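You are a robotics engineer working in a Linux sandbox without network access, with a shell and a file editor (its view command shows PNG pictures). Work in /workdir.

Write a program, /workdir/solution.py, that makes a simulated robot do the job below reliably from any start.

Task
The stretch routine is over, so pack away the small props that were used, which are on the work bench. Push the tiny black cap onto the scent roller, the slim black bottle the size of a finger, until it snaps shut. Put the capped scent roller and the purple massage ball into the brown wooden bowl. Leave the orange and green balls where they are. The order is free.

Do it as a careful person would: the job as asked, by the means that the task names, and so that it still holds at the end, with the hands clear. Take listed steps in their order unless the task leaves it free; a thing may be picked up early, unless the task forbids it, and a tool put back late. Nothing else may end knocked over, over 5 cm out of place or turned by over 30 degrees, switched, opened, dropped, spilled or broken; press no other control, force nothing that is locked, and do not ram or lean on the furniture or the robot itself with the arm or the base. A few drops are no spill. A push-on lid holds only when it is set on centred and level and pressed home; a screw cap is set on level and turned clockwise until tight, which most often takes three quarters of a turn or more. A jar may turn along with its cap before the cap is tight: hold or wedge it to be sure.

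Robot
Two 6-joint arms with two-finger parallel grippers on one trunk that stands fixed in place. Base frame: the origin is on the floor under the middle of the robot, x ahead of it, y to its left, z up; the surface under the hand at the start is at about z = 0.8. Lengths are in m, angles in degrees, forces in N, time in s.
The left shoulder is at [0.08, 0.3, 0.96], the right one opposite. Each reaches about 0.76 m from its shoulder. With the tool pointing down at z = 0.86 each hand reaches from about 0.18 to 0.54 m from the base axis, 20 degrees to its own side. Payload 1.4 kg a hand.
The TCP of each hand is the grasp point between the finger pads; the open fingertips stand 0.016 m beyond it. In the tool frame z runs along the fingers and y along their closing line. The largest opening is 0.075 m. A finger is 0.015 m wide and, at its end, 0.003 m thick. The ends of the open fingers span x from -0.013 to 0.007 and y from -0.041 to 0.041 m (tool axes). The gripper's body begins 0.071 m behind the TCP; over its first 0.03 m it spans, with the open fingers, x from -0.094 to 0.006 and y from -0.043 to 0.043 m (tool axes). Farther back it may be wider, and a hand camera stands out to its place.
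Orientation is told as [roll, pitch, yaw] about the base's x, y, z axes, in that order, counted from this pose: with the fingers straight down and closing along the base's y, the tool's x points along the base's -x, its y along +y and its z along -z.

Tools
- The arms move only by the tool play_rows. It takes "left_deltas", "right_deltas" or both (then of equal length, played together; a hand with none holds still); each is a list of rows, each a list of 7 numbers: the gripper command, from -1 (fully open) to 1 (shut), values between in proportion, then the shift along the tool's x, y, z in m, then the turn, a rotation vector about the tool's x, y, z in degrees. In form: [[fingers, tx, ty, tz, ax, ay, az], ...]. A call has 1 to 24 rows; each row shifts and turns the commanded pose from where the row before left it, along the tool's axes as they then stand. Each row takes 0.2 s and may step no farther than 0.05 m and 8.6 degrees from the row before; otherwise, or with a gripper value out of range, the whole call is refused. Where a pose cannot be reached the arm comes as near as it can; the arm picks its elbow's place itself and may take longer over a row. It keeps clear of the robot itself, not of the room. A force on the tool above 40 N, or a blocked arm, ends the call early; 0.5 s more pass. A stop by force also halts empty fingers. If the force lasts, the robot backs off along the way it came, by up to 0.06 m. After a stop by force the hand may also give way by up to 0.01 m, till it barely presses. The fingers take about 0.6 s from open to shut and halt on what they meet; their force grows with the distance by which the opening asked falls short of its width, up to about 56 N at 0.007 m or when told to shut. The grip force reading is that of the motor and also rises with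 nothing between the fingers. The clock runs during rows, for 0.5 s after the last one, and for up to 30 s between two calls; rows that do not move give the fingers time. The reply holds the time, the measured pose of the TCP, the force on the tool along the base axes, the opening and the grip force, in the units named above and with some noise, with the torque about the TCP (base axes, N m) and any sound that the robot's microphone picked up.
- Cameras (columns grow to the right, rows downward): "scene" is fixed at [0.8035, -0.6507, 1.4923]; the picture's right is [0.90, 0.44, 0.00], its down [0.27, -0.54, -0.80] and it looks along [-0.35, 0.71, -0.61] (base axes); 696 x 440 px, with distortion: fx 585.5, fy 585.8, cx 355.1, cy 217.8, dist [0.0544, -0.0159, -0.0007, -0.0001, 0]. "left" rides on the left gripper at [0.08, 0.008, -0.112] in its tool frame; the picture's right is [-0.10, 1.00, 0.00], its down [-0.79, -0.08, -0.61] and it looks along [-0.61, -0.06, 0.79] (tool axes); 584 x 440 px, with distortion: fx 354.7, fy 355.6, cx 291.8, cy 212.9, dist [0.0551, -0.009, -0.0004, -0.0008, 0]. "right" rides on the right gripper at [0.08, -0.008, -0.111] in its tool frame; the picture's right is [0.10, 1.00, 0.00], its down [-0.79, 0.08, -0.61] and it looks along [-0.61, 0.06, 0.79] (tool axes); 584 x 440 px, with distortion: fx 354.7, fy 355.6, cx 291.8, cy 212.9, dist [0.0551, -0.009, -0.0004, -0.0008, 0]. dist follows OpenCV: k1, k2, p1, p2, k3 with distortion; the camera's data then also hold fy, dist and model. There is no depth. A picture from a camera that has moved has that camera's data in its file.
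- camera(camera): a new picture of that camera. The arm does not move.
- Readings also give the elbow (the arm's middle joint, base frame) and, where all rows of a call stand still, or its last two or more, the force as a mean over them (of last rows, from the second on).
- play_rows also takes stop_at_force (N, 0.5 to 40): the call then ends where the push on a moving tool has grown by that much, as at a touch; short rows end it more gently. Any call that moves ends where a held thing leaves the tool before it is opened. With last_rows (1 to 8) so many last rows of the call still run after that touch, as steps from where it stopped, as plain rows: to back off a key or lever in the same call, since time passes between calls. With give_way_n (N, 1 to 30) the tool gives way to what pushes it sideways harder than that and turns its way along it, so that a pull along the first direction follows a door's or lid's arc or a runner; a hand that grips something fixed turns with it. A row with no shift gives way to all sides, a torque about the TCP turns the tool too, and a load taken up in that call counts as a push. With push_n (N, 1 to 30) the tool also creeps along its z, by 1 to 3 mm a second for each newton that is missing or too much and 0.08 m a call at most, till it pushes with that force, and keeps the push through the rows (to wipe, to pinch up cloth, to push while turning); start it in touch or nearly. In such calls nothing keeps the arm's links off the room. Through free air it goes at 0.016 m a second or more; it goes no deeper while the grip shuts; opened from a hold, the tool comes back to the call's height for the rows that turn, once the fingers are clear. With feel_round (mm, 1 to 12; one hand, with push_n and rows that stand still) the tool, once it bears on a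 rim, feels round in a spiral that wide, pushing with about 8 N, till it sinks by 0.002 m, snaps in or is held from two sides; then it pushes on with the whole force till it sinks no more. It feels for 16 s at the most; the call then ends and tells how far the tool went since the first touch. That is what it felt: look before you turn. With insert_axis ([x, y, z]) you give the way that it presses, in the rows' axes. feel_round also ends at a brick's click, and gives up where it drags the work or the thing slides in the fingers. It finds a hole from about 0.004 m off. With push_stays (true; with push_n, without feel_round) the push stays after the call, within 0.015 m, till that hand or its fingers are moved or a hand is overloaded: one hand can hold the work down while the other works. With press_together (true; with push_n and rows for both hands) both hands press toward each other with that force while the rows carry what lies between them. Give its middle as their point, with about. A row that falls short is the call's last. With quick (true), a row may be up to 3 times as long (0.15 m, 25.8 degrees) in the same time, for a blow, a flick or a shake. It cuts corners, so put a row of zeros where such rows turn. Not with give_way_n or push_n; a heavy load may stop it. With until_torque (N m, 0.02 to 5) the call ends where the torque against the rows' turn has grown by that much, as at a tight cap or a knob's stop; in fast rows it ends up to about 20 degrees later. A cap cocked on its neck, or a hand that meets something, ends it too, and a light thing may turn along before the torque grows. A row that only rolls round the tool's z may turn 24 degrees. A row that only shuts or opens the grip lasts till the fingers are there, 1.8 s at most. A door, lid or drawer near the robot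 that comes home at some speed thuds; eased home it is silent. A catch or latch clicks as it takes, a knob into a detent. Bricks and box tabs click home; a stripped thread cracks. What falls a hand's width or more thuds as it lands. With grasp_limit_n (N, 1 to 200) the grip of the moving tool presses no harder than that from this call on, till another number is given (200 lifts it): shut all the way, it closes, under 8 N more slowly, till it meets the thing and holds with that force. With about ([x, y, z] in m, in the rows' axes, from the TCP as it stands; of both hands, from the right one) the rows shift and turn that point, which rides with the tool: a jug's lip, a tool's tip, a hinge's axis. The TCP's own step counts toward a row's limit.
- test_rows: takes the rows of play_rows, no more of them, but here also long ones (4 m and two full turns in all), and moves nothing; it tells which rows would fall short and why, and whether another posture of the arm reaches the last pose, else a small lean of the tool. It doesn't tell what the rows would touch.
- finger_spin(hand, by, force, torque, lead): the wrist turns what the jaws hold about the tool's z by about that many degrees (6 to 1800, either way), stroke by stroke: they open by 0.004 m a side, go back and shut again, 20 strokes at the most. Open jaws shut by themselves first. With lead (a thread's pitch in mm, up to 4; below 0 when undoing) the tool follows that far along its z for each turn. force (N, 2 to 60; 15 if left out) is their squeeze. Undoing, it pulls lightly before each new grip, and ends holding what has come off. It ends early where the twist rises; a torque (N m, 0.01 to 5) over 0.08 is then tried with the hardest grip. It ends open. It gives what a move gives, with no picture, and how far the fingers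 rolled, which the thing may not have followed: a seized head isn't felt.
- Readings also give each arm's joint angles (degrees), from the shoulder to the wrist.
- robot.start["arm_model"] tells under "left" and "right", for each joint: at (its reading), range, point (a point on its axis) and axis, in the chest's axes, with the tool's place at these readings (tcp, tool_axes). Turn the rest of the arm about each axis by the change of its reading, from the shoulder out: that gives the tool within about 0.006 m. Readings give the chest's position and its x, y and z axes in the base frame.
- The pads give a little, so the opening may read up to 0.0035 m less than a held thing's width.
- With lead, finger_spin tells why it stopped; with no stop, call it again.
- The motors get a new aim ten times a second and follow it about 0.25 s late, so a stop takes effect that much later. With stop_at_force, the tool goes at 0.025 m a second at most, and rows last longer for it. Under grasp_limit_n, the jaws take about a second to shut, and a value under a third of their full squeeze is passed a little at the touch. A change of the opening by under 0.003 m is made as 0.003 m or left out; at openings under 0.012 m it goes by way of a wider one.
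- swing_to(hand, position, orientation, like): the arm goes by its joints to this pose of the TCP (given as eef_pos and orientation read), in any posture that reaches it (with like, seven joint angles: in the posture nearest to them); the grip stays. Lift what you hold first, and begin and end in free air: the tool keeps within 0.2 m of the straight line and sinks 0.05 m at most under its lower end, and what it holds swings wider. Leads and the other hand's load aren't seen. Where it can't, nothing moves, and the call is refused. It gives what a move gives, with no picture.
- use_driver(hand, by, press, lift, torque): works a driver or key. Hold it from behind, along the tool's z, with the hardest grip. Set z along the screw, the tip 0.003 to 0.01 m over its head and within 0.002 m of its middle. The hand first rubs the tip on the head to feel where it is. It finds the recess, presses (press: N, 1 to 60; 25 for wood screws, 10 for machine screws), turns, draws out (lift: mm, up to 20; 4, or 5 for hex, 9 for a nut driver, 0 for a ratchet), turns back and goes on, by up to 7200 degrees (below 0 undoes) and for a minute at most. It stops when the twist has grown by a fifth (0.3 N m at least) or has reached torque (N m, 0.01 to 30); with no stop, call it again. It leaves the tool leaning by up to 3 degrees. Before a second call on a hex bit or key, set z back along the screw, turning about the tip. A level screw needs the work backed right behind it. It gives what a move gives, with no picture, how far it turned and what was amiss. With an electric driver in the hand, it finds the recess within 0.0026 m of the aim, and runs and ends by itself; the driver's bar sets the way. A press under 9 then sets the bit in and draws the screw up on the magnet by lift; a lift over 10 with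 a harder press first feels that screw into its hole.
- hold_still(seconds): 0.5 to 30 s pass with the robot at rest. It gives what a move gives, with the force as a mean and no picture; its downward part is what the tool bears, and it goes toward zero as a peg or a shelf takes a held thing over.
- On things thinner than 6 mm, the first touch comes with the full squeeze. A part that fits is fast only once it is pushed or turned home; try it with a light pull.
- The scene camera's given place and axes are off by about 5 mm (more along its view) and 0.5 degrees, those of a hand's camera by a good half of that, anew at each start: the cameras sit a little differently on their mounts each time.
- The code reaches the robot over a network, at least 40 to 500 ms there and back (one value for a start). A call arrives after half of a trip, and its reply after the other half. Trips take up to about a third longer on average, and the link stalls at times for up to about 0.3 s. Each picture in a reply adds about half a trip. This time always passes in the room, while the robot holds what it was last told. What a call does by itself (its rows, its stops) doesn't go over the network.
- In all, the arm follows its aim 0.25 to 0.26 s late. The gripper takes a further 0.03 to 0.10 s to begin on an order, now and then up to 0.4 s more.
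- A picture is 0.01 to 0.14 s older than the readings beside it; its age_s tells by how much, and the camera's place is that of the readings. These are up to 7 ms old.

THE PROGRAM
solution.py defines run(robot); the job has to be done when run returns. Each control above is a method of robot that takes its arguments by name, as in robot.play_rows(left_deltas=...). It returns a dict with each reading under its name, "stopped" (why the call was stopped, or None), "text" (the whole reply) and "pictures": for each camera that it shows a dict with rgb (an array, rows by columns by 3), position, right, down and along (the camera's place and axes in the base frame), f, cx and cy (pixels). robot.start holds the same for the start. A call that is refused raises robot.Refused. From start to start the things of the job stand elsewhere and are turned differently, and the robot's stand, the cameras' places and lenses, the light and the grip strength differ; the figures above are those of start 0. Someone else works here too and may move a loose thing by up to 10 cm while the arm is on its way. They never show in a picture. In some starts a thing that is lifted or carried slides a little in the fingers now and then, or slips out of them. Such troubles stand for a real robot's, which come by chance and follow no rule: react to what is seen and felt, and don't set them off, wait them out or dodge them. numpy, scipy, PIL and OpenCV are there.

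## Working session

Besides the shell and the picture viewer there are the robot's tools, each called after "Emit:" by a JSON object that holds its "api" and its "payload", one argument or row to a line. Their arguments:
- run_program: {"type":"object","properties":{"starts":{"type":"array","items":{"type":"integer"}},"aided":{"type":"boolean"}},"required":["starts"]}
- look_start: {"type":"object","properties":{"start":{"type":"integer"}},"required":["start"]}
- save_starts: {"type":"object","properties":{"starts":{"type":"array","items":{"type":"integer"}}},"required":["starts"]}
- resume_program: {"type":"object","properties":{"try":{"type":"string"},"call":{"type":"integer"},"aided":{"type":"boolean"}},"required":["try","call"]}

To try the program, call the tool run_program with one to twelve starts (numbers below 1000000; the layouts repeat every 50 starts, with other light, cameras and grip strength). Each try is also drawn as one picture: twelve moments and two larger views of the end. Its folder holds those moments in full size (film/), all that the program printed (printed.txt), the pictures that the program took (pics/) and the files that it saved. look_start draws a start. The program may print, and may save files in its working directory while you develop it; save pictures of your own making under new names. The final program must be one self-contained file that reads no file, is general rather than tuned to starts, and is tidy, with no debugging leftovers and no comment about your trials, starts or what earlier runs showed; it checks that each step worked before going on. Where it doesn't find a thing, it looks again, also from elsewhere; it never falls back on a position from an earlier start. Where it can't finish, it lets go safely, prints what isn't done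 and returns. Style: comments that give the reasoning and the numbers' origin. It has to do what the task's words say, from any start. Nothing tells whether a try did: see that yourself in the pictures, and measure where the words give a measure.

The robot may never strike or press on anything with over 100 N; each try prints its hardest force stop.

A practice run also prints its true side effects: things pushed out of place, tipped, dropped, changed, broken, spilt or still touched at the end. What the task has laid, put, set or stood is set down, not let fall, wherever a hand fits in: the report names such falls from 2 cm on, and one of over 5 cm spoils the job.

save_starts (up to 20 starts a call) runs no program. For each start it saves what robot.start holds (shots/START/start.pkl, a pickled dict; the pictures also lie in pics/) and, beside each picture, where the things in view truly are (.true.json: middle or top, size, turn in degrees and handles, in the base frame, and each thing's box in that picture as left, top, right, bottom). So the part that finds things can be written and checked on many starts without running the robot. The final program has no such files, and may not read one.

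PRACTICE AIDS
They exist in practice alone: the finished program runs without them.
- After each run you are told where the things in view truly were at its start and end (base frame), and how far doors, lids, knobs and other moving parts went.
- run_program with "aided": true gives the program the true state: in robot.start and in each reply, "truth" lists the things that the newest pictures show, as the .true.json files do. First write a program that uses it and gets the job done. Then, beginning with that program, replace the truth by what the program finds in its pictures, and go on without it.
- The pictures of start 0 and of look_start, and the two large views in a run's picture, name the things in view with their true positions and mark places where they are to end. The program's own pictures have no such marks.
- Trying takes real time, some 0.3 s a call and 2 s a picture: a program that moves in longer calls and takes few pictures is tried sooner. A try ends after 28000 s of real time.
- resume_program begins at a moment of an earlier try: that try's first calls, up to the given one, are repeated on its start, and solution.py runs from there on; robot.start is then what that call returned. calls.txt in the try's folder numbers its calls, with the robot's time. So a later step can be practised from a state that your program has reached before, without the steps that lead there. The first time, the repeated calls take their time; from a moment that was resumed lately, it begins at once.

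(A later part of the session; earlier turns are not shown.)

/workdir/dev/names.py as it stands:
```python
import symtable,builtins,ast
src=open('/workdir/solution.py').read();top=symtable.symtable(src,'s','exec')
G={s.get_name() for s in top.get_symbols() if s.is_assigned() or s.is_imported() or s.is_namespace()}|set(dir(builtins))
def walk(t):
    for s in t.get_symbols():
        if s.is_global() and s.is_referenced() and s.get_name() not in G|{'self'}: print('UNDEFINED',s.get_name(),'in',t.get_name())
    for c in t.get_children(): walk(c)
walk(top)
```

```bash
cd /workdir && cat src/70_job.py
```

```text
# ---------------------------------------------------------------- the job

class Job:
    """Decides each step from what was last seen, so that any mishap only costs another round."""

    MIDDLE = np.array([0.46, -0.09, BENCH_Z])   # within easy reach of both arms

    def __init__(self, robot):
        self.robot = robot
        self.arms = [Arm(robot, side) for side in ("left", "right")]
        self.parked = set()
        self.rods = [CAP, ROLLER]
        self.things = {}
        self.packed = set()
        self.front = 0.5    # the bench surely reaches this near to the robot
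        self.push_limit = 4.0   # the most awkward push that is made without moving the roller
        self.notice_scene(robot.start["pictures"]["scene"])

    # -- seeing

    def in_bowl(self, thing):
        bowl = self.things.get(BOWL)
        return bowl and flat_distance(thing.centre, bowl.centre) < 0.062 + thing.kind.radius

    def notice(self, shot):
        """Note where a shot shows the things that no hand holds, and return those."""
        held = [arm.held.kind for arm in self.arms if arm.held]
        seen = {BOWL: find_bowl(shot, self.things.get(BOWL)),
                BALL: None if BALL in held else find_ball(shot)}
        seen |= find_rods(shot, [kind for kind in self.rods if kind not in held], self.things)
        # A far and grazing view tells too little of the distance.
        sight = 0.25 + 3 * (shot.origin[2] - BENCH_Z)
        seen = {kind: thing for kind, thing in seen.items()
                if thing and flat_distance(thing.centre, shot.origin) < sight}
        self.things |= seen
        if BOWL in seen:
            self.packed -= {kind for kind, thing in seen.items() if not self.in_bowl(thing)}
        trace_seen(seen)  # DEV
        return seen

    def notice_scene(self, picture=None):
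        self.scene = Shot(picture or self.robot.camera(camera="scene")["pictures"]["scene"])
        for arm in self.arms:
            position, axes = arm.pose
            self.scene.hide(position + 1.1 * arm.bulk() @ axes.T)
        return self.notice(self.scene)

    def look(self, arm):
        if arm.seen is None:
            shot = arm.look()
            if arm.held:
                self.check_hold(arm)
                shot.hide(arm.held.carried_to(*arm.pose).surface())
            arm.seen = self.notice(shot)
            # The rug before the bench has the wood's colour, but under a thing there is bench.
            self.front = min([self.front] + [thing.centre[0] for thing in arm.seen.values()])
        return arm.seen

    def view(self, arm, point, aside=0.0):
        """Look at a point from above and before it, with the hand `aside` to its left."""
        heading, distance = arm.heading(point), flat_distance(point, arm.base)
        # The camera looks 38 degrees ahead of the fingers; leaning them gains reach.
        pitch = np.interp(distance, [0.5, 0.8], np.radians([0, 25]))
        radius = np.interp(distance, [0.3, 0.5, 0.8], [0.22, 0.41, 0.53])
        position = at_height(arm.base + radius * level(heading + aside / distance), 0.14)
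        self.travel(arm, position, attitude(heading + aside / distance, pitch),
                    None if arm.held else FULL_GAP)
        return self.look(arm)

    def locate(self, arm, kind):
        """Measure a thing with this arm's camera, searching for it if need be."""
        trace('locate', arm.side, kind.name)  # DEV

        def in_view():
            # A held thing blocks the middle of the picture.
            for aside in [0.09, -0.09] if arm.held else [0.0, 0.1, -0.1]:
                if kind in self.things and kind in self.view(arm, self.things[kind].centre, aside):
                    return True
                self.notice_scene()
                if kind not in self.things:
                    break
            return False

        if in_view():
            return self.things[kind]
        likely = self.things.pop(kind).centre if kind in self.things else self.MIDDLE
        unseen = grid(np.arange(0.3, 0.85, 0.02), np.arange(-0.4, 0.4, 0.02), 0.0).reshape(-1, 3)
        unseen = unseen[flat_distance(unseen, arm.base) < 0.78]
        for _ in range(20):
            if not len(unseen):
                break
            spot = unseen[flat_distance(unseen, likely).argmin()]
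            if kind in self.view(arm, spot) and in_view():
                return self.things[kind]
            around = unseen[:, None] + 0.015 * level(circle(4))
            bare = sample(arm.shot.bench, arm.shot.project(around))
            near = np.linalg.norm(unseen - arm.shot.origin, axis=1) < 0.42
            unseen = unseen[~(bare.all(axis=1) & near) & (flat_distance(unseen, spot) > 0.045)]
        self.things.pop(kind, None)
        raise Setback(f"the {kind.name} is nowhere to be seen")

    def check_hold(self, arm):
        """Follow a held thing as it slides or swivels between the fingers."""
        kind = arm.held.kind
        if not arm.holds:
            raise Setback(f"the {kind.name} slipped out")
        position, axes = arm.pose
        before = after = arm.held.carried_to(position, axes)
        if kind is BALL:
            # Its distance from the camera is vague, so only a shift across the view counts.
            ball = find_ball(arm.shot, (position, axes)) or before
            view = unit(ball.centre - arm.shot.origin)
            if np.linalg.norm(np.cross(ball.centre - before.centre, view)) > 0.004:
                after = ball
        else:
            freedom = np.zeros((3, 6))
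            freedom[:2, :3] = 0.005 * before.axis, 0.001 * np.cross(before.axis, axes[:, 1])
            freedom[2, 3:] = 0.05 * axes[:, 1]
            rod, on_edges = fit_rod(arm.shot, before, freedom, (24, 16, 10, 6, 3, 2, 2))
            if on_edges > max(0.85, fit_rod(arm.shot, before, 0.1 * freedom)[1] + 0.12):
                after = rod
        if after is not before: trace('  SLID', (after.seen_from(position, axes).centre - arm.held.centre) * 1e3)  # DEV
        arm.held = after.seen_from(position, axes)
        trace_held(arm)  # DEV
        if kind is CAP and np.linalg.norm(after.centre - before.centre) > 0.003:
            raise Setback("the cap slid in the fingers")

    # -- moving

    def relief(self, arm, *without):
        held = [other.held.kind for other in self.arms if other.held]
        return Relief([thing for kind, thing in self.things.items()
                       if kind not in (*without, *held)], arm.viewpoints())

    def other(self, arm):
        return self.arms[arm is self.arms[0]]

    def nearest_arm(self, *kinds):
        places = [self.things[kind].centre for kind in kinds if kind in self.things]
        return min(self.arms, key=lambda arm: flat_distance(places or self.MIDDLE, arm.base).max())

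    def park(self, arm):
        if arm not in self.parked:
            outward = 0.5 * np.sign(arm.base[1])
            self._go(arm, at_height(arm.base + 0.28 * level(outward), 0.15),
                     attitude(outward, 0.0), FULL_GAP)
            self.parked.add(arm)

    def travel(self, arm, position, axes, opening=None):
        self.park(self.other(arm))
        self.parked.discard(arm)
        self._go(arm, position, axes, opening)

    def _go(self, arm, position, axes, opening):
        """Rise, swing over by the joints and come straight down on a pose.

        An empty hand stays above all props; a load is carried no higher than it must be.
        """
        start = arm.pose[0]
        first, last = arm.joints, arm.joints_for(position, axes)[0]
        steps = 2 + int(max(flat_distance(start, position) / 0.02,
                            np.abs(last - first).max() / 0.1))
        positions, attitudes = (np.array(column) for column in zip(
            *[arm.pose_at(q) for q in np.linspace(first, last, steps)]))
        points = arm.bulk()
        needed = positions[:, 2] + 0.022 + self.relief(arm).intrusion(positions, attitudes,
                                                                      points)[:, -1]
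        if not arm.held and flat_distance(start, position) > 0.03:
            needed = np.maximum(needed, BENCH_Z + 0.085 - (attitudes[:, 2] @ points.T).min(axis=1))
        # Start to climb early, as the arm cuts corners.
        apart = flat_distance(positions[:, None], positions)
        positions[:, 2] = np.maximum(positions[:, 2],
                                     (needed - np.maximum(apart - 0.02, 0.0)).max(axis=1))
        if positions[0, 2] > start[2] + 0.003:
            arm.rise(positions[0, 2] - start[2], speed=0.07)
        if opening is not None:
            arm.opening = opening
        arm.move(*zip(positions[1:], attitudes[1:]), speed=0.16 if arm.held else 0.22)
        if np.linalg.norm(positions[-1] - position) > 0.003:
            arm.move((position, axes), speed=0.07)

    def approach(self, arm, kind, planner, heights):
        """Come down to the pose that `planner` finds at a thing, by way of these heights over it.

        The thing is measured anew before each step down. If it has been moved, all starts
        over. Returns the plan as last corrected, or None if the planner has none.
        """
        seen, before = self.look(arm), None
        # Near full stretch two views may disagree by a centimetre, so each attempt allows more.
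        for tolerance in np.linspace(0.008, 0.018, 5):
            thing = now = seen.get(kind) or self.locate(arm, kind)
            # What had vanished and is found unmoved was only hidden, and may be so again.
            hidden = (before and kind not in seen
                      and flat_distance(thing.centre, before.centre) < 0.005)
            before = thing
            plan = planner(thing)
            trace('approach', arm.side, kind.name, plan and (plan.position * 1e3, plan.cost))  # DEV
            if not plan:
                return None
            self.travel(arm, plan.position + UP * heights[0], plan.axes,
                        None if arm.held else open_gap(plan.width))
            for height in heights[1:]:
                seen = self.look(arm)
                now = seen.get(kind, now if hidden else None)
                if (not now or flat_distance(now.centre, thing.centre) > tolerance
                        or now.axis @ thing.axis < 0.95):
                    break
                position = plan.position + now.centre - thing.centre
                arm.move((position + UP * height, plan.axes), speed=0.04)
            else:
                return plan._replace(position=position)
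        raise Setback(f"the {kind.name} was not where it had seemed to be")

    # -- handling

    def pick(self, arm, kind, onward=lambda held: 0.0):
        """Take hold of a thing. False if this arm has no grasp that suits `onward`."""
        def planner(thing):
            return plan_grasp(arm, self.relief(arm, kind), thing, onward)

        grasp = self.approach(arm, kind, planner, (0.07 if kind is BALL else 0.04, 0.006, 0.0))
        if not grasp:
            return False
        # The cap must not slip under the push; the others only have their weight to bear.
        arm.set_gap(grasp.width + 0.005)
        arm.set_gap(0.0, grasp_limit_n=45 if kind is CAP else 30)
        trace('closed', arm.gap)  # DEV
        if not 1.5 * kind.radius < arm.gap < 2 * kind.radius + 0.003:
            raise Setback(f"the fingers missed the {kind.name}")
        thing = self.things[kind].squared(grasp.axes[:, 1])
        shot = arm.look()
        if kind is not BALL:
            thing = fit_rod(shot, thing)[0]
        arm.held = thing.seen_from(*arm.pose)
        trace('held', arm.held.centre * 1e3, arm.held.axis)  # DEV
        trace_held(arm)  # DEV
        return True

    def let_go(self, arm):
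        """Open the fingers a little and lift them straight off."""
        if arm.held:
            self.things[arm.held.kind] = arm.held.carried_to(*arm.pose).settled()
            trace_held(arm)  # DEV
        arm.held = None
        arm.set_gap(release_gap(max(arm.gap, 2 * ROD_RADIUS)))
        position, axes = arm.pose
        lowest = position[2] + (hand_points(arm.gap) @ axes[2]).min()
        arm.rise(max(BENCH_Z + 0.085 - lowest, 0.0))

    def free_spots(self, arm, kind):
        """Bare spots of bench, the best first: near the middle, roomy and in easy reach."""
        relief = self.relief(arm, kind)
        bare = relief.bare | (sample(self.scene.bench, self.scene.project(Relief.CELLS)) > 0)
        bare = cv2.morphologyEx(bare.astype(np.uint8), cv2.MORPH_CLOSE, np.ones((15, 15)))
        room = cv2.distanceTransform(bare * (relief.layers[0] == 0), cv2.DIST_L2, 3)
        spots, room = Relief.CELLS[::10, ::10], room[::10, ::10] * Relief.CELL
        good = (room > 0.045) & (spots[..., 0] > self.front)
        costs = (flat_distance(spots, self.MIDDLE) + 2 * np.maximum(0.1 - room, 0.0)
                 + 5 * np.maximum(flat_distance(spots, arm.base) - 0.46, 0.0))
        if not good.any():
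            raise Setback("there is no bare spot on the bench")
        return spots[good][np.argsort(costs[good])]

    def set_down(self, arm, spot):
        """Put the held thing on a spot of the bench, upright if it is a rod that can be stood.

        A rod that cannot is laid with its top to the robot, as it can be raised from there.
        """
        relief = self.relief(arm)
        standing = arm.held.kind is not BALL and plan_stand(arm, relief, arm.held, [spot])
        plan = standing or plan_lay(arm, relief, arm.held, [spot], -level(arm.heading(spot)))
        if not plan:
            raise Setback(f"there is no room to set the {arm.held.kind.name} down")
        self.travel(arm, plan.position + 0.016 * UP, plan.axes)
        for height in (0.004, -0.001):
            self.look(arm)
            axes = upright(arm.held, plan.axes) if standing else plan.axes
            lowest = (arm.held.surface() @ axes[2]).min()
            arm.move((at_height(arm.pose[0], height - lowest), axes), speed=0.03)
        self.let_go(arm)

    def relocate(self, arm, kind, spot):
        """Take a thing to a spot, by a grasp that lets a rod be stood there if there is one."""
        trace('relocate', kind.name, spot)  # DEV
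        thing = self.locate(arm, kind)
        if kind is not CAPPED and not thing.stands:
            # Which end is the top only shows from some sides.
            for aside in (0.13, -0.13):
                self.view(arm, thing.centre, aside)
        relief = self.relief(arm, kind)

        def onward(held):
            if kind is BALL:
                return 0.0
            standing = plan_stand(arm, relief, held, [spot])
            # Failing that, it can only be laid flat if it is held across the fingers.
            return min(cost_of(standing), 25 + 20 * held.axis[2] ** 2)

        if not self.pick(arm, kind, onward):
            raise Setback(f"the {kind.name} is out of reach")
        self.set_down(arm, spot)

    def free_hands(self):
        for arm in self.arms:
            if arm.holds:
                self.set_down(arm, self.free_spots(arm, arm.held.kind)[0])
            elif arm.opening == 0:
                self.let_go(arm)

    def packing_costs(self, arm):
        """A function that tells what it costs this arm to lay a thing so held into the bowl."""
        bowl, known = self.things.get(BOWL), {}

        def cost(held):
            if held.kind is BALL or not bowl:
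                return 0.0
            hold = tuple(np.round(np.r_[held.axis * 20, held.centre * 400]))
            if hold not in known:
                known[hold] = cost_of(plan_pack(arm, Relief([bowl], []), held, bowl))
            return known[hold]

        return cost

    def handover_spot(self, arm, kind):
        """A spot from which the other arm can take a thing to the bowl."""
        taker, relief = self.other(arm), self.relief(arm, kind)
        spots, onward = self.free_spots(arm, kind)[:60:2], self.packing_costs(taker)
        costs = [cost_of(plan_grasp(taker, relief, Thing.standing(kind, spot), onward))
                 + 0.1 * rank + (cost_of(plan_stand(arm, relief, arm.held, [spot]))
                                 if arm.held else 0.0)
                 for rank, spot in enumerate(spots)]
        trace('handover', np.array(costs), spots[np.argmin(costs)])  # DEV
        return spots[np.argmin(costs)]

    # -- capping

    def cap_roller(self):
        """Cap the roller, or else take one step that makes that possible."""
        arm = self.nearest_arm(CAP, ROLLER)
        roller, cap = self.locate(arm, ROLLER), self.locate(arm, CAP)
        relief = self.relief(arm, CAP, ROLLER)

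        def push_cost(held, place=roller.centre):
            # The soft wrist pushes straight only while the cap is right under it, which is
            # at a lean of 10 degrees. At much more it would flick the roller away.
            lean = np.degrees(np.arctan2(-held.axis[0], -held.axis[2]))
            if abs(lean - 10) > 11:
                return np.inf
            # A centimetre of reach is kept in hand for what the next pictures may correct.
            top = at_height(place + 0.01 * level(arm.heading(place)), ROLLER.length)
            return ((lean - 10) / 10) ** 2 + cost_of(plan_stand(arm, relief, held, [top]))

        in_hand = Thing(CAP, [0.0, 0.0, 0.012], UP @ attitude(0.0, np.radians(15)))
        if not roller.stands or push_cost(in_hand) > self.push_limit:
            spots = self.free_spots(arm, ROLLER)[:60]
            costs = np.array([push_cost(in_hand, spot) for spot in spots])
            best = np.argmin(costs + 0.05 * np.arange(len(spots)))
            # Where no spot is handy, the best one has to do.
            self.push_limit = max(self.push_limit, 1.5 * costs[best])
            self.relocate(arm, ROLLER, spots[best])
        elif not (cap.erect and self.pick(arm, CAP, push_cost)):
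            self.relocate(arm, CAP, self.free_spots(arm, CAP)[0])
        elif any(self.seat_cap(arm) and self.press_cap(arm) for _ in range(5)):
            self.set_down(arm, self.handover_spot(arm, CAPPED))
        else:
            raise Setback("the cap would not go on")

    def seat_cap(self, arm):
        """Lower the held cap over the roller's neck. False if it came to rest on top of it."""
        def planner(roller):
            return roller.stands and plan_stand(arm, self.relief(arm, ROLLER), arm.held,
                                                [roller.top])

        def off():
            roller = self.look(arm).get(ROLLER)
            miss = roller and arm.held.carried_to(*arm.pose).foot - roller.top
            trace('  off', roller and miss * 1e3)  # DEV
            return miss

        def aim(height, speed):
            axes = upright(arm.held, plan.axes)
            arm.move((self.things[ROLLER].top + UP * height - axes @ arm.held.foot, axes),
                     speed=speed)

        hover = NECK.length + 0.004
        plan = self.approach(arm, ROLLER, planner, (0.025, hover))
        if not plan:
            raise Setback("the roller cannot be capped where it is")
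        for _ in range(5):
            miss = off()
            if miss is None or np.linalg.norm(miss[:2]) > 0.008:
                return False
            if np.linalg.norm(miss[:2]) < 0.0008:
                break
            aim(hover, 0.02)
        for height in (0.004, 0.0):
            aim(height, 0.01)
            miss = off()
            if miss is None or np.linalg.norm(miss[:2]) > 0.008:
                break
            if miss[2] < 0.0035:
                return True
        arm.rise(0.012)
        return False

    def press_cap(self, arm):
        """Push the seated cap home; True if the roller then hangs from it."""
        rest = arm.joints
        seat, axes, jacobian = arm.chain.forward(rest)
        sink = (jacobian[:3] + np.cross(jacobian[3:].T, axes @ arm.held.foot).T)[2]
        for force in range(4, 37, 4):
            arm.play([rest - force * sink / arm.STIFFNESS] * 3)
            trace('  press', force, arm.push, (arm.chain.forward(arm.joints)[0] - arm.chain.forward(rest)[0]) * 1e3, tr('roller cap')[2:], tr('scent roller')[2:3])  # DEV
            # A hand that wanders is tipping the roller, which would shoot out under more force.
            if ("snap" in str(arm.reply.get("heard"))
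                    or flat_distance(arm.chain.forward(arm.joints)[0], seat) > 0.0045):
                break
        arm.play([rest - part * force * sink / arm.STIFFNESS for part in (0.75, 0.5, 0.25, 0, 0)])
        arm.rise(0.014, speed=0.03)
        shot = arm.look()
        cap = arm.held.carried_to(*arm.pose)
        capped = Thing(CAPPED, cap.centre - cap.axis * ROLLER.length / 2, cap.axis)
        capped, hanging = fit_rod(shot, capped, np.diag([0.002] * 3 + [0.03] * 3))
        _, standing = fit_rod(shot, self.things[ROLLER])
        trace('  lifted', hanging, standing, tr('roller cap'), tr('scent roller'))  # DEV
        if hanging < 0.4 or standing > hanging:
            return False
        arm.held = capped.seen_from(*arm.pose)
        self.rods = [CAPPED]
        self.things = {kind: self.things[kind] for kind in (BALL, BOWL) if kind in self.things}
        self.things[CAPPED] = capped
        return True

    # -- packing

    def lay_into_bowl(self, arm, bowl):
        self.things[BOWL] = bowl
        for attempt in range(5):
            if attempt:
                bowl = self.locate(arm, BOWL)
            plan = plan_pack(arm, self.relief(arm), arm.held, bowl)
            trace('approach', arm.side, 'bowl', plan and (plan.position * 1e3, plan.cost))  # DEV
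            if not plan:
                break
            self.travel(arm, plan.position + 0.07 * UP, plan.axes)
            # From here the load hides much of the bowl and the view may be flat, so this look
            # only tells whether the bowl has been moved. In doubt it is measured once more.
            now = self.look(arm).get(BOWL)
            moved = flat_distance(now.centre, bowl.centre) if now else 0.01
            if moved > (0.045 if attempt else 0.008):
                continue
            arm.move((plan.position, plan.axes), speed=0.04)
            self.look(arm)
            if arm.pose[0][2] < plan.position[2] + 0.015:
                self.let_go(arm)
                return
            trace('BLOCKED')  # DEV
            # Held up on the way down: whatever is in the bowl already must be right there.
            for kind in self.packed:
                self.things[kind] = Thing.standing(kind, arm.held.carried_to(*arm.pose).centre)
        raise Setback(f"the {arm.held.kind.name} could not be brought down into the bowl")

    def pack(self, kind):
        """Put a thing into the bowl, or else bring it to where the bowl's arm can take it."""
        arm = self.nearest_arm(BOWL)
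        bowl = self.locate(arm, BOWL)
        if not self.in_bowl(self.locate(arm, kind)):
            if not self.pick(arm, kind, self.packing_costs(arm)):
                helper = self.other(arm)
                self.relocate(helper, kind, self.handover_spot(helper, kind))
                return
            self.lay_into_bowl(arm, bowl)
            # Were the thing outside the bowl, this would show it; inside, the wall may hide it.
            self.locate(arm, BOWL)
        if self.in_bowl(self.things[kind]):
            self.packed.add(kind)

    def left_to_do(self):
        return [kind for kind in (self.rods[0], BALL) if kind not in self.packed]

    def work_on(self, kind):
        self.free_hands()
        if kind is CAP:
            self.cap_roller()
        else:
            self.pack(kind)

    def withdraw(self):
        self.free_hands()
        for arm in self.arms:
            self.park(arm)


def run(robot):
    job = Job(robot)

    def attempt(step, *arguments):
        try:
            step(*arguments)
            return True
        # A view that leaves a fit with nothing to work on must not end the job with a full hand.
        except (Setback, robot.Refused, ValueError, cv2.error) as trouble:
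            trace('SETBACK', trouble)  # DEV
            print(f"Setback: {trouble}.")
            return False

    setbacks = Counter()
    for _ in range(30):
        to_do = [kind for kind in job.left_to_do() if setbacks[kind] < 6]
        trace('ROUND', [kind.name for kind in to_do])  # DEV
        if not to_do:
            break
        # The ball goes in last, where it is out of the hand's way, unless the rest is stuck.
        kind = min(to_do, key=lambda kind: setbacks[kind] // 3)
        setbacks[kind] += not attempt(job.work_on, kind)
    if not any(attempt(job.withdraw) for _ in range(3)):
        for arm in job.arms:
            attempt(job.let_go, arm)
    for kind in job.left_to_do():
        print("Not done: the scent roller is neither capped nor in the bowl." if kind is CAP
              else f"Not done: the {kind.name} is not in the bowl.")
```

View /workdir/runs/036_start1455/film.png

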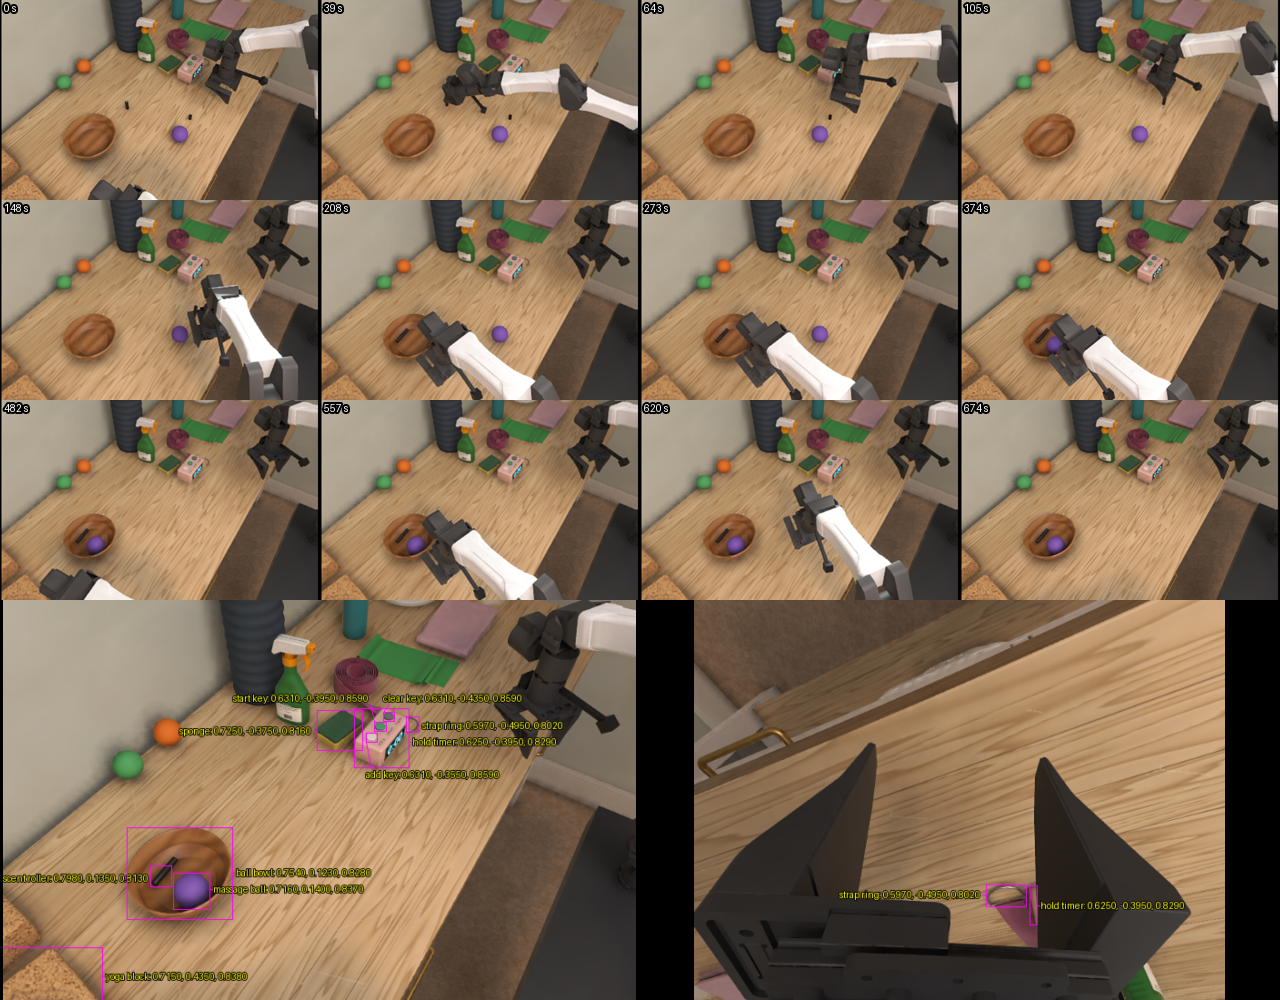

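```bash
cd /workdir && ls runs/036_start1455/film && cut -c1-110 runs/036_start1455/calls.txt | awk 'NR%1==0' | grep -n "grasp_limit" | head -20; head -5 runs/036_start1455/calls.txt | cut -c1-200; cat dev/mont.py; cat dev/v.sh; cat dev/build.sh
```

```text
00_0s.png
01_39s.png
02_64s.png
03_105s.png
04_148s.png
05_208s.png
06_273s.png
07_374s.png
08_482s.png
09_557s.png
10_620s.png
11_674s.png
1 3.0 s play_rows
2 6.1 s play_rows
3 8.2 s play_rows
4 11.4 s play_rows
5 11.7 s camera
import cv2, numpy as np, sys
def mont(files,out,cols=3,scale=1.0,labels=None):
    ims=[]
    for k,f in enumerate(files):
        im=cv2.imread(f) if isinstance(f,str) else f.copy()
        if scale!=1: im=cv2.resize(im,None,fx=scale,fy=scale,interpolation=cv2.INTER_AREA if scale<1 else cv2.INTER_CUBIC)
        lab=labels[k] if labels else (f if isinstance(f,str) else '')
        cv2.putText(im,str(lab),(3,14),0,0.45,(0,0,0),3);cv2.putText(im,str(lab),(3,14),0,0.45,(0,255,255),1)
        ims.append(im)
    h=max(i.shape[0] for i in ims);w=max(i.shape[1] for i in ims)
    rows=(len(ims)+cols-1)//cols
    M=np.zeros((rows*h,cols*w,3),np.uint8)
    for k,im in enumerate(ims):
        M[k//cols*h:k//cols*h+im.shape[0],k%cols*w:k%cols*w+im.shape[1]]=im
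    cv2.imwrite(out,M)
if __name__=='__main__':
    mont(sys.argv[4:],sys.argv[1],int(sys.argv[2]),float(sys.argv[3]))
#!/bin/bash
# v.sh run [grep -v pattern]
grep -vE "${2:-track|moved|seen}" /workdir/runs/$1/log.txt | sed -E 's/ +/ /g; s/np.float64//g; s/array//g; s/([0-9]\.[0-9]{4})[0-9]+/\1/g' | cut -c1-${3:-170}
#!/bin/bash
# build.sh [final | extra.py]
cd /workdir
if [ "$1" = final ]; then cat src/*.py | grep -v '# DEV$' > solution.py; else cat src/*.py $1 dev/wrap.py > solution.py; fi
python3 -c "compile(open('solution.py').read(),'s','exec')"
python3 dev/names.py
```

```bash
cd /workdir && cat dev/lib.py; ls runs/036_start1455/pics | grep png | tr '\n' ' '; echo; cat runs/036_start1455/pics/$(ls runs/036_start1455/pics | grep json | sed -n 40p); awk '$2>150 && $2<300' runs/036_start1455/calls.txt | tr '\n' ';'
```

```text
import glob,pickle,json,sys,time
for _f in sorted(glob.glob('/workdir/src/*.py')): exec(compile(open(_f).read(),_f,'exec'))
trace=trace2=trace_seen=trace_held=lambda *a:None
tr=lambda n:""
np.set_printoptions(precision=2,suppress=True,linewidth=160)
from mont import mont
def load(run): return pickle.load(open(glob.glob(f'/workdir/runs/{run}/log.pkl')[0],'rb'))
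def start(i): return pickle.load(open(f'/workdir/shots/{i}/start.pkl','rb'))
def truth(i):
    d={}
    for t in json.load(open(f'/workdir/shots/{i}/pics/000_scene.true.json'))['things']: d.setdefault(t['name'],np.array(t['centre']))
    return d
class Replay:
    """feeds a logged run's replies back, whatever is asked"""
    class Refused(Exception): pass
    class End(BaseException): pass
    def __init__(s,run,upto=10**9): s.L=load(run);s.start=s.L[0]['r'];s.k=0;s.upto=upto
    def __getattr__(s,n):
        def f(**k):
            s.k+=1
            if s.k>=len(s.L) or s.k>s.upto or s.L[s.k]['name']!=n: raise Replay.End()
            return s.L[s.k]['r']
        return f
def job_at(run,upto):
    """a Job that has seen the run's pictures up to this call"""
    r=Replay(run);j=Job(r)
    for c in r.L[1:upto+1]:
        for a in j.arms:
            if a.side+'_deltas' in c['k']: a.reply=c['r']
            if c['k'].get('camera')==a.side: a._take_in(c['r']['pictures'][a.side]);j.notice(a.shot)
    return j
def show_relief(r,out='/tmp/m.png',extra=()):
    im=cv2.applyColorMap(np.clip(r.layers[0]/.07*255,0,255).astype(np.uint8),cv2.COLORMAP_JET);im[r.bare&(r.layers[0]==0)]=200
    mont([im[::-1,::-1].copy()]+list(extra),out,3,1)
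import os
def shots_of(run,sides=('left','right')):
    """(call, side, Shot with surveyed pose, truth dict) of a run's hand pictures"""
    L=load(run);f=f'/workdir/runs/{run}/poses.pkl'
    if not os.path.exists(f):
        r=Replay(run);P={}
        for side in ('left','right'):
            a=Arm(r,side)
            for k,c in enumerate(L):
                if side+'_deltas' in c['k']: a.reply=c['r']
                if c['k'].get('camera')==side:
                    s=a._take_in(c['r']['pictures'][side]);P[k]=(s.origin,s.axes,*a.survey.tool_in(s),a.gap)
        pickle.dump(P,open(f,'wb'))
    P=pickle.load(open(f,'rb'));first={s:Shot(L[0]['r']['pictures'][s]) for s in sides};T={}
    for k,c in enumerate(L):
        for t in (c['r'].get('truth') or []):
            if t['name']!='massage ball' or t['centre'][0]<.78: T[t['name']]=np.array(t['centre']) if 'centre' in t else None
        side=c['k'].get('camera')
        if side in sides and k in P:
            s=Shot(c['r']['pictures'][side],first[side]);s.origin,s.axes=P[k][:2];draw_own_hand(s,*P[k][2:]);s.tool=P[k][2:]
            yield k,side,s,dict(T)
def replay_job(name,upto):
    """the Job as it was when the run made call upto+1"""
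    keep=[];init=Job.__init__
    def spy(s,r): keep.append(s);init(s,r)
    Job.__init__=spy
    try: run(Replay(name,upto))
    except Replay.End: pass
    finally: Job.__init__=init
    print('replayed to',keep[0].robot.k-1)
    return keep[0]
def draw_fit(s,rod,size=440,scale=2):
    rod,on=fit_rod(s,rod,reaches=(10,6,3,2,2))
    pts,out=outline(rod,s.origin);nn,m,ff=s.edges(pts,out,2);sh=s.shows(pts)
    c=s.project(rod.centre).astype(int);im=cv2.resize(s.rgb[...,::-1],None,fx=scale,fy=scale)
    for p,g,h in zip(s.project(pts),ff&(abs(m)<1.5),sh): cv2.circle(im,tuple((scale*p+.5).round().astype(int)),1,(0,255,0) if g and h else (0,0,255) if h else (255,0,0),-1)
    return cv2.getRectSubPix(im,(size,size),tuple(map(float,scale*c))),on
000_left.png 000_right.png 000_scene.png 007_right.png 009_right.png 012_right.png 016_right.png 018_right.png 023_right.png 029_right.png 031_right.png 038_right.png 041_right.png 045_right.png 047_right.png 052_right.png 053_right.png 058_right.png 061_right.png 063_right.png 066_right.png 076_right.png 081_right.png 083_right.png 091_left.png 092_scene.png 094_left.png 098_left.png 102_left.png 104_left.png 108_left.png 110_left.png 115_left.png 121_left.png 123_left.png 130_left.png 134_left.png 137_left.png 141_right.png 146_left.png 149_left.png 153_right.png 158_left.png 161_left.png 165_right.png 170_left.png 173_left.png 176_left.png 179_left.png 183_left.png 187_left.png 190_left.png 196_left.png 200_left.png 203_left.png 204_scene.png 207_left.png 208_scene.png 211_left.png 212_scene.png 215_left.png 218_left.png 221_left.png 225_left.png 228_left.png 231_left.png 234_left.png 238_left.png 241_left.png 244_left.png 247_left.png 251_left.png 254_left.png 257_left.png 260_left.png 264_left.png 267_left.png 270_left.png 272_left.png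 274_left.png 278_left.png 279_scene.png 282_left.png 283_scene.png 286_left.png 287_scene.png 290_left.png 293_left.png 296_left.png 299_left.png 303_left.png 306_left.png 309_left.png 312_left.png 315_left.png 319_left.png 322_left.png 325_left.png 328_left.png 331_left.png 335_left.png 338_left.png 341_left.png 344_left.png 346_left.png 349_left.png 352_left.png 353_scene.png 356_left.png 
{"position": [0.4309, 0.2239, 1.0197], "right": [0.3936, 0.9188, 0.0297], "down": [0.6237, -0.2906, 0.7256], "along": [0.6754, -0.267, -0.6875], "f": 354.7, "cx": 291.8, "cy": 212.9, "fy": 355.6, "dist": [0.0551, -0.009, -0.0004, -0.0008, 0], "model": "radial", "age_s": 0.035}76 150.4 s play_rows;77 150.7 s camera;78 154.9 s play_rows;79 157.1 s play_rows;80 157.4 s camera;81 160.8 s play_rows;82 161.1 s camera;83 163.9 s play_rows;84 165.7 s play_rows;85 166.0 s camera;86 169.7 s play_rows;87 170.0 s camera;88 172.8 s play_rows;89 174.2 s play_rows;90 175.6 s play_rows;91 175.9 s camera;92 178.7 s play_rows;93 184.4 s play_rows;94 185.6 s play_rows;95 187.6 s play_rows;96 187.9 s camera;97 192.7 s play_rows;98 193.0 s camera;99 194.8 s play_rows;100 197.8 s play_rows;101 199.8 s play_rows;102 203.4 s play_rows;103 205.6 s play_rows;104 205.9 s camera;105 208.3 s play_rows;106 210.7 s play_rows;107 211.0 s camera;108 213.9 s play_rows;109 216.3 s play_rows;110 216.6 s camera;111 223.8 s play_rows;112 228.9 s play_rows;113 229.2 s camera;114 235.4 s play_rows;115 240.8 s play_rows;116 243.0 s play_rows;117 243.3 s camera;118 246.0 s play_rows;119 248.2 s play_rows;120 248.6 s camera;121 256.3 s play_rows;122 261.4 s play_rows;123 261.7 s camera;124 267.8 s play_rows;125 272.9 s play_rows;126 275.1 s play_rows;127 275.4 s camera;128 278.2 s play_rows;129 280.5 s play_rows;130 280.8 s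 camera;131 288.5 s play_rows;132 293.7 s play_rows;133 294.0 s camera;
```

```bash
cd /workdir && cat src/10_head.py src/40_rods.py
```

```text
"""Cap the scent roller, then put it and the purple massage ball into the wooden bowl.

The motors' readings are degrees off and the cap has about a millimetre of play on the
roller's neck, so each hand works from its own camera: matching the bench's wood grain
from picture to picture gives the camera's true pose, and the things are measured against
that. Lengths are in m; angles are in radians unless a name or comment says degrees.
"""
import itertools
from collections import Counter, namedtuple

import cv2
import numpy as np
from scipy.spatial.transform import Rotation

BENCH_Z = 0.8
UP = np.array([0.0, 0.0, 1.0])

# The things' sizes; a length runs along the axis that is upright when the thing stands.
Kind = namedtuple("Kind", "name radius length")
ROD_RADIUS = 0.0068
CAP = Kind("cap", ROD_RADIUS, 0.021)
ROLLER = Kind("scent roller", ROD_RADIUS, 0.042)    # up to its shoulder
NECK = Kind("neck", 0.0045, 0.006)                  # the metal tip, which the cap swallows
CAPPED = Kind("capped scent roller", ROD_RADIUS, ROLLER.length + CAP.length)
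BALL = Kind("purple ball", 0.0315, 0.063)
BALL_WEIGHT = 1.45                                  # in N, by how far it bends the wrist
BOWL = Kind("bowl", 0.091, 0.057)
BOWL_FLOOR = 0.006
BOWL_INSIDE = [0.053, 0.073, 0.085], [BOWL_FLOOR, 0.022, BOWL.length]   # radii and heights
BOWL_OUTSIDE = [0.054, 0.077, BOWL.radius], [0.0, 0.018, BOWL.length]

FULL_GAP = 0.075
ROW_TIME = 0.2

# Things are sought in the stretch of bench that the arms can reach, and a little beyond.
SEARCH_X = (0.15, 0.95)
SEARCH_Y = (-0.55, 0.55)


class Setback(Exception):
    """A step did not work out; the job looks at the bench afresh and goes on from there."""


def unit(v):
    return v / np.linalg.norm(v, axis=-1, keepdims=True)


def turn(rotvec):
    return cv2.Rodrigues(np.asarray(rotvec, float))[0]


def rotvec(matrix):
    return Rotation.from_matrix(matrix).as_rotvec()


def flat_distance(a, b):
    return np.linalg.norm((np.asarray(a) - b)[..., :2], axis=-1)


def at_height(point, height):
    return np.array([point[0], point[1], BENCH_Z + height])


def level(angles):
    """Level unit vectors at these angles from the base's x."""
    return np.stack([np.cos(angles), np.sin(angles), np.zeros_like(angles)], axis=-1)


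def grid(xs, ys, height):
    """Points at a height over the bench, indexed by x and then y."""
    x, y = np.meshgrid(xs, ys, indexing="ij")
    return np.stack([x, y, np.full_like(x, BENCH_Z + height)], axis=-1)


def in_search_area(point):
    return SEARCH_X[0] < point[0] < SEARCH_X[1] and SEARCH_Y[0] < point[1] < SEARCH_Y[1]


def circle(count):
    return np.arange(count) * 2 * np.pi / count


TOOL_DOWN = np.diag([-1.0, 1.0, -1.0])


def attitude(heading, pitch):
    """Tool axes with a level closing line, the fingers leaning `pitch` towards `heading`."""
    return turn(UP * heading) @ turn([0.0, -pitch, 0.0]) @ TOOL_DOWN


class Thing:
    """A thing at a place. `axis` points to its top."""

    def __init__(self, kind, centre, axis=UP):
        self.kind, self.centre, self.axis = kind, np.asarray(centre, float), axis

    @classmethod
    def standing(cls, kind, place):
        return cls(kind, at_height(place, kind.length / 2))

    @property
    def foot(self):
        return self.centre - self.axis * self.kind.length / 2

    @property
    def top(self):
        return self.centre + self.axis * self.kind.length / 2

    @property
    def stands(self):
        return abs(self.axis[2]) > 0.9

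    @property
    def erect(self):
        return self.axis[2] > 0.9

    def seen_from(self, position, axes):
        """The thing in the axes of a tool at this pose."""
        return Thing(self.kind, (self.centre - position) @ axes, self.axis @ axes)

    def carried_to(self, position, axes):
        """The reverse of `seen_from`."""
        return Thing(self.kind, position + axes @ self.centre, axes @ self.axis)

    def squared(self, closing):
        """The thing as fingers that close along this line will turn it."""
        return Thing(self.kind, self.centre, unit(self.axis - closing * (self.axis @ closing)))

    def settled(self):
        """The thing as it will come to rest; a rod topples from a lean of about 12 degrees."""
        if self.kind is BALL:
            return Thing.standing(BALL, self.centre)
        if abs(self.axis[2]) > np.cos(np.radians(12)):
            return Thing(self.kind, at_height(self.centre, self.kind.length / 2),
                         UP * np.sign(self.axis[2]))
        return Thing(self.kind, at_height(self.centre, ROD_RADIUS), unit(self.axis * [1, 1, 0]))

    def ring(self, count):
        """Unit vectors all round the axis."""
        return level(circle(count))[:, :2] @ np.linalg.svd([self.axis])[2][1:]

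    def surface(self):
        """Rings of points on a rod or the ball, so close that no rod fits between them."""
        ring, along, width = self.ring(12), np.linspace(-1, 1, 7), np.ones(7)
        if self.kind is BALL:
            latitudes = np.linspace(-np.pi / 2, np.pi / 2, 13)
            ring, along, width = self.ring(24), np.sin(latitudes), np.cos(latitudes)
        return np.vstack([self.centre + a * self.kind.length / 2 * self.axis
                          + w * self.kind.radius * ring for a, w in zip(along, width)])


# ---------------------------------------------------------------- kinematics

class Chain:
    """One arm's kinematics as its motors read them."""

    JOINTS = [0, 1, 3, 4, 5, 6]     # the third of the seven readings is a dummy

    def __init__(self, model, chest):
        self.home = np.radians(model["at"])[self.JOINTS]
        self.low, self.high = np.radians(model["range"])[self.JOINTS].T
        self.points = np.array(model["point"])[self.JOINTS] + chest
        self.axes = unit(np.array(model["axis"])[self.JOINTS])
        self.mirror = self.axes[0, 2]   # the left arm counts its sideways joints the other way
        self.home_position = np.array(model["tcp"]) + chest
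        self.home_axes = Rotation.from_matrix(np.array(model["tool_axes"]).T).as_matrix()

        self.foot, shoulder, elbow, fourth, fifth, sixth = self.points
        wrist = sixth + self.axes[5] * ((fifth - sixth) @ self.axes[5])
        links = np.diff([shoulder, elbow, fourth, wrist], axis=0)
        self.lengths = np.linalg.norm(links, axis=1)
        self.wrist = (wrist - self.home_position) @ self.home_axes
        self.shoulder = flat_distance(shoulder, self.foot), shoulder[2] - self.foot[2]
        self.straight_elbow = self.home[2] - np.arccos(unit(links[0]) @ unit(links[1]))

    def forward(self, q):
        """The tool's position and axes, and the Jacobian (shift over turn)."""
        rot, shift, axes, points = np.eye(3), np.zeros(3), [], []
        for axis, point, angle in zip(self.axes, self.points, q - self.home):
            axes.append(rot @ axis)
            points.append(rot @ point + shift)
            rot = rot @ turn(axis * angle)
            shift = points[-1] - rot @ point
        position = rot @ self.home_position + shift
        jacobian = np.vstack([np.cross(axes, position - np.array(points)).T, np.array(axes).T])
        return position, rot @ self.home_axes, jacobian

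    def inverse(self, position, axes, spare=0.0):
        """The joint angles for poses (any number at once), and whether each can be reached.

        The first joint swings the arm's plane through the wrist, where the last two axes
        meet. Those two and the sum of the three parallel joints are then Euler angles, and
        shoulder and elbow follow from the cosine rule; they stay `spare` short of full stretch.
        """
        wrist = position + axes @ self.wrist - self.foot
        heading = np.arctan2(wrist[..., 1], wrist[..., 0])
        ahead, left, up = (np.einsum("...i,...ij->j...", direction, axes @ TOOL_DOWN)
                           for direction in (level(heading), level(heading + np.pi / 2), UP))
        dip = np.arctan2(ahead[2], up[2])
        upper, fore, hand = self.lengths
        out = np.hypot(wrist[..., 0], wrist[..., 1]) + hand * np.sin(dip) - self.shoulder[0]
        rise = wrist[..., 2] + hand * np.cos(dip) - self.shoulder[1]
        longest = upper + fore - spare
        span = np.minimum(np.hypot(out, rise), longest)
        bend = np.arccos(np.clip((span ** 2 - upper ** 2 - fore ** 2) / (2 * upper * fore), -1, 1))
        shoulder = np.arctan2(out, rise) - np.arctan2(fore * np.sin(bend),
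                                                      upper + fore * np.cos(bend))
        elbow = bend + self.straight_elbow
        q = np.stack([self.mirror * heading, shoulder, elbow, np.pi + dip - shoulder - elbow,
                      np.arccos(np.clip(-self.mirror * left[2], -1, 1)),
                      -self.mirror * np.arctan2(left[0], left[1])], axis=-1)
        # A pose only counts as reached with room left for corrections and for pushing.
        room = np.minimum(q - self.low, self.high - q).min(axis=-1)
        return np.clip(q, self.low, self.high), (room > np.radians(4)) & (span < longest)


# ---------------------------------------------------------------- the cap and the roller

def outline(rod, eye):
    """Points on a rod's silhouette and the outward directions there."""
    view = eye - rod.centre
    across = view - rod.axis * (view @ rod.axis)
    front, side = unit(across), unit(np.cross(rod.axis, across))
    graze = np.arccos(min(1.0, ROD_RADIUS / np.linalg.norm(across)))

    def radial(angles):
        return np.outer(np.cos(angles), front) + np.outer(np.sin(angles), side)

    # Seen within 10 degrees of end-on, the glossy side mirrors the wood and only the end is dark.
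    end_on = (abs(view @ rod.axis) > rod.kind.length
              and np.linalg.norm(across) - ROD_RADIUS < 0.17 * np.linalg.norm(view))
    points, outward = [], []
    along = [] if end_on else np.arange(0.0015, rod.kind.length - 0.001, 0.0015)
    for normal in radial([-graze, graze]):
        points.append(rod.foot + np.outer(along, rod.axis) + ROD_RADIUS * normal)
        outward.append(np.tile(normal, (len(along), 1)))
    angles = circle(26) - np.pi
    for end, face in ((rod.foot, -rod.axis), (rod.top, rod.axis)):
        # An end that faces the eye is outlined by its far rim, the other by its near rim.
        far = np.full(len(angles), np.pi) if end_on else np.abs(angles) - graze
        normals = radial(angles[far * np.sign((eye - end) @ face) > 0.2])
        rim = end + ROD_RADIUS * normals
        out = unit(np.cross(np.cross(rod.axis, normals), rim - eye))
        points.append(rim)
        outward.append(out * np.sign((out * (normals + face)).sum(axis=1))[:, None])
    points, outward = np.vstack(points), np.vstack(outward)
    if rod.kind is ROLLER and (eye - rod.top) @ rod.axis > 0:
        # The bright neck hides the middle of the shoulder's far rim.
        keep = (np.abs((points - rod.top) @ side) > NECK.radius + 0.001) | (
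            (points - rod.top) @ rod.axis < -0.0005)
        points, outward = points[keep], outward[keep]
    return points, outward


# The ways in which a rod may be off, each a shift and a turn of one standard deviation.
STANDING = np.diag([0.01, 0.01, 0, 0, 0, 0])[:2]
LYING = np.vstack([STANDING, [0, 0, 0, 0, 0, 0.5]])


def fit_rod(shot, rod, freedom=None, reaches=(6, 3, 2, 2)):
    """The rod moved onto its edges in a shot, and the share of its outline that lies on them.

    Outline behind the camera's own fingers does not count, unless little else is left.
    """
    if freedom is None:
        freedom = STANDING if rod.stands else LYING
    # The last unknown is how many pixels blur takes off a dark shape all round (0.1 to 0.6).
    start, amounts = rod, np.zeros(len(freedom) + 1)
    for reach in (*reaches, 0):
        points, outward = outline(rod, shot.origin)
        normals, misses, found = shot.edges(points, outward, reach or 2)
        misses += 0.3 + 0.1 * amounts[-1]
        shown = shot.shows(points)
        found &= shown
        if reach:
            shift = shot.sensitivity(points, normals)
            design = np.c_[np.c_[shift, np.cross(points - rod.centre, shift)] @ freedom.T,
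                           np.full(len(points), -0.1)]
            amounts += robust_step(design[found], misses[found], reach ** 2 / 6, -amounts,
                                   np.ones(len(amounts)))
            move = amounts[:-1] @ freedom
            rod = Thing(rod.kind, start.centre + move[:3], turn(move[3:]) @ start.axis)
    # The rims are rounded by about 0.5 mm, which shows from close by.
    slack = 0.6 + 0.0003 * shot.focal / np.linalg.norm(rod.centre - shot.origin)
    return rod, (found & (np.abs(misses) < slack)).sum() / max(shown.sum(), 0.4 * len(points))


def dark_blobs(shot):
    """The pixels of each black spot that is about as large as a rod."""
    # A rod in full light has half the bench's brightness; a shadow or the bowl may be as dark.
    for darkness in (0.55, 0.4, 0.25):
        dark = (shot.value < darkness * shot.wood_value) & (shot.own_hand == 0)
        count, labels, stats, middles = cv2.connectedComponentsWithStats(dark.astype(np.uint8))
        for k in range(1, count):
            place = shot.on_level(middles[k], 0.015)[0]
            pixel = np.linalg.norm(place - shot.origin) / shot.focal
            area = stats[k, cv2.CC_STAT_AREA] * pixel ** 2
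            # From half of a rod's end to twice the capped roller's side, and five pixels wide.
            fits = 0.7e-4 < area < 18e-4 and pixel < 0.4 * ROD_RADIUS
            # Black has a redness within 0.1; the spray bottle's dark green has -0.8.
            if fits and in_search_area(place) and abs(np.median(shot.red[labels == k])) < 0.25:
                yield np.argwhere(labels == k)[:, ::-1]


def wood_around(shot, rod):
    """The share of a rod's surroundings that has the colour of the bench or the bowl."""
    points, outward = outline(rod, shot.origin)
    points = points + outward * (0.001 + 2 * np.linalg.norm(rod.centre - shot.origin) / shot.focal)
    red, yellow, value = (sample(image, shot.project(points))
                          for image in (shot.red, shot.yellow, shot.value))
    wooden = (yellow > -0.2) & (np.abs(red) < 0.21) & (value > 0.28 * shot.wood_value)
    shown = shot.shows(points)
    return (wooden & shown).sum() / max(shown.sum(), 0.8 * len(points))


def rods_on_blobs(shot, kinds):
    """Rods of these kinds fitted to each dark spot, each with how well it matches."""
    for pixels, kind in itertools.product(dark_blobs(shot), kinds):
        flat = shot.on_level(pixels, ROD_RADIUS)
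        longest = np.linalg.eigh(np.cov(flat.T))[1][:, -1]
        guesses = [Thing(kind, shot.on_level(pixels.mean(axis=0), kind.length / 2)[0])]
        # The cap is too stubby for its blob's long axis to tell how it lies.
        guesses += [Thing(kind, flat.mean(axis=0), turn(UP * angle) @ longest)
                    for angle in ((0.0, 0.8, -0.8, 1.6) if kind is CAP else (0.0,))]
        for guess in guesses:
            if wood_around(shot, guess) > 0.3:
                rod, on_edges = fit_rod(shot, guess)
                yield rod, on_edges * wood_around(shot, rod)


def find_rods(shot, kinds, known):
    """The best match in a shot for each of these kinds, sought first where it is `known`."""
    matches = [fit_rod(shot, known[kind], reaches=(10, 6, 3, 2, 2))
               for kind in kinds if kind in known]
    # Less will do for a rod that is where it was; lying, it may lose a side in its own shadow.
    matches = [(rod, on_edges + (0.1 if rod.stands else 0.25)) for rod, on_edges in matches]
    matches = [(rod, score) for rod, score in matches if score > 0.75]
    if len(matches) < len(kinds):
        matches += rods_on_blobs(shot, kinds)
    # From afar a standing rod fits as well as one that lies along the view, and the cap
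    # nearly fits the roller's end: the likelier one gets a head start.
    matches = [(rod, score + 0.06 * rod.stands + 0.03 * (rod.kind is not CAP))
               for rod, score in matches]
    best, taken = {}, np.zeros(shot.value.shape, bool)
    for rod, score in sorted(matches, key=lambda match: -match[1]):
        covered = shot.covered_by(rod.surface())
        if score > 0.75 and (covered & taken).sum() < 0.3 * covered.sum():
            taken |= covered
            best.setdefault(rod.kind, rod)
            rod.score = score  # DEV
    for kind, rod in best.items():
        if rod.axis @ known.get(kind, rod).axis < -0.5:
            rod.axis = -rod.axis
        if looks_reversed(shot, rod):
            rod.axis = -rod.axis
    return best


def looks_reversed(shot, rod):
    """Whether the end that faces a camera close by shows that the rod is the other way round."""
    view = shot.origin - rod.centre
    top_faces = view @ rod.axis > 0
    end, face = (rod.top, rod.axis) if top_faces else (rod.foot, -rod.axis)
    neck = Thing(NECK, end + face * NECK.length / 2, face).surface()
    if np.linalg.norm(view) > 0.4 or not shot.shows(neck).all():
        return False
    if rod.kind is CAP:
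        rings = [shot.project(end + radius * rod.ring(24)) for radius in (0.0028, 0.0056)]
        bore, rim = np.percentile(sample(shot.value, rings), 20, axis=1)
        # The bore has 0.15 to 0.4 of its rim's brightness, the closed end 0.85 or more.
        # Seen edge-on, either end looks closed.
        return bore < 0.6 * rim if top_faces else bore > 0.8 * rim and unit(view) @ face > 0.4
    if rod.kind is ROLLER and not rod.stands:
        # The neck's greyest spots are over 0.2 less yellow than the bench, shaded wood 0.07.
        yellow = shot.yellow[shot.covered_by(neck) & (shot.value > 0.4 * shot.wood_value)]
        return top_faces != (len(yellow) > 20 and np.percentile(yellow, 5) < -0.14)
    return False
```

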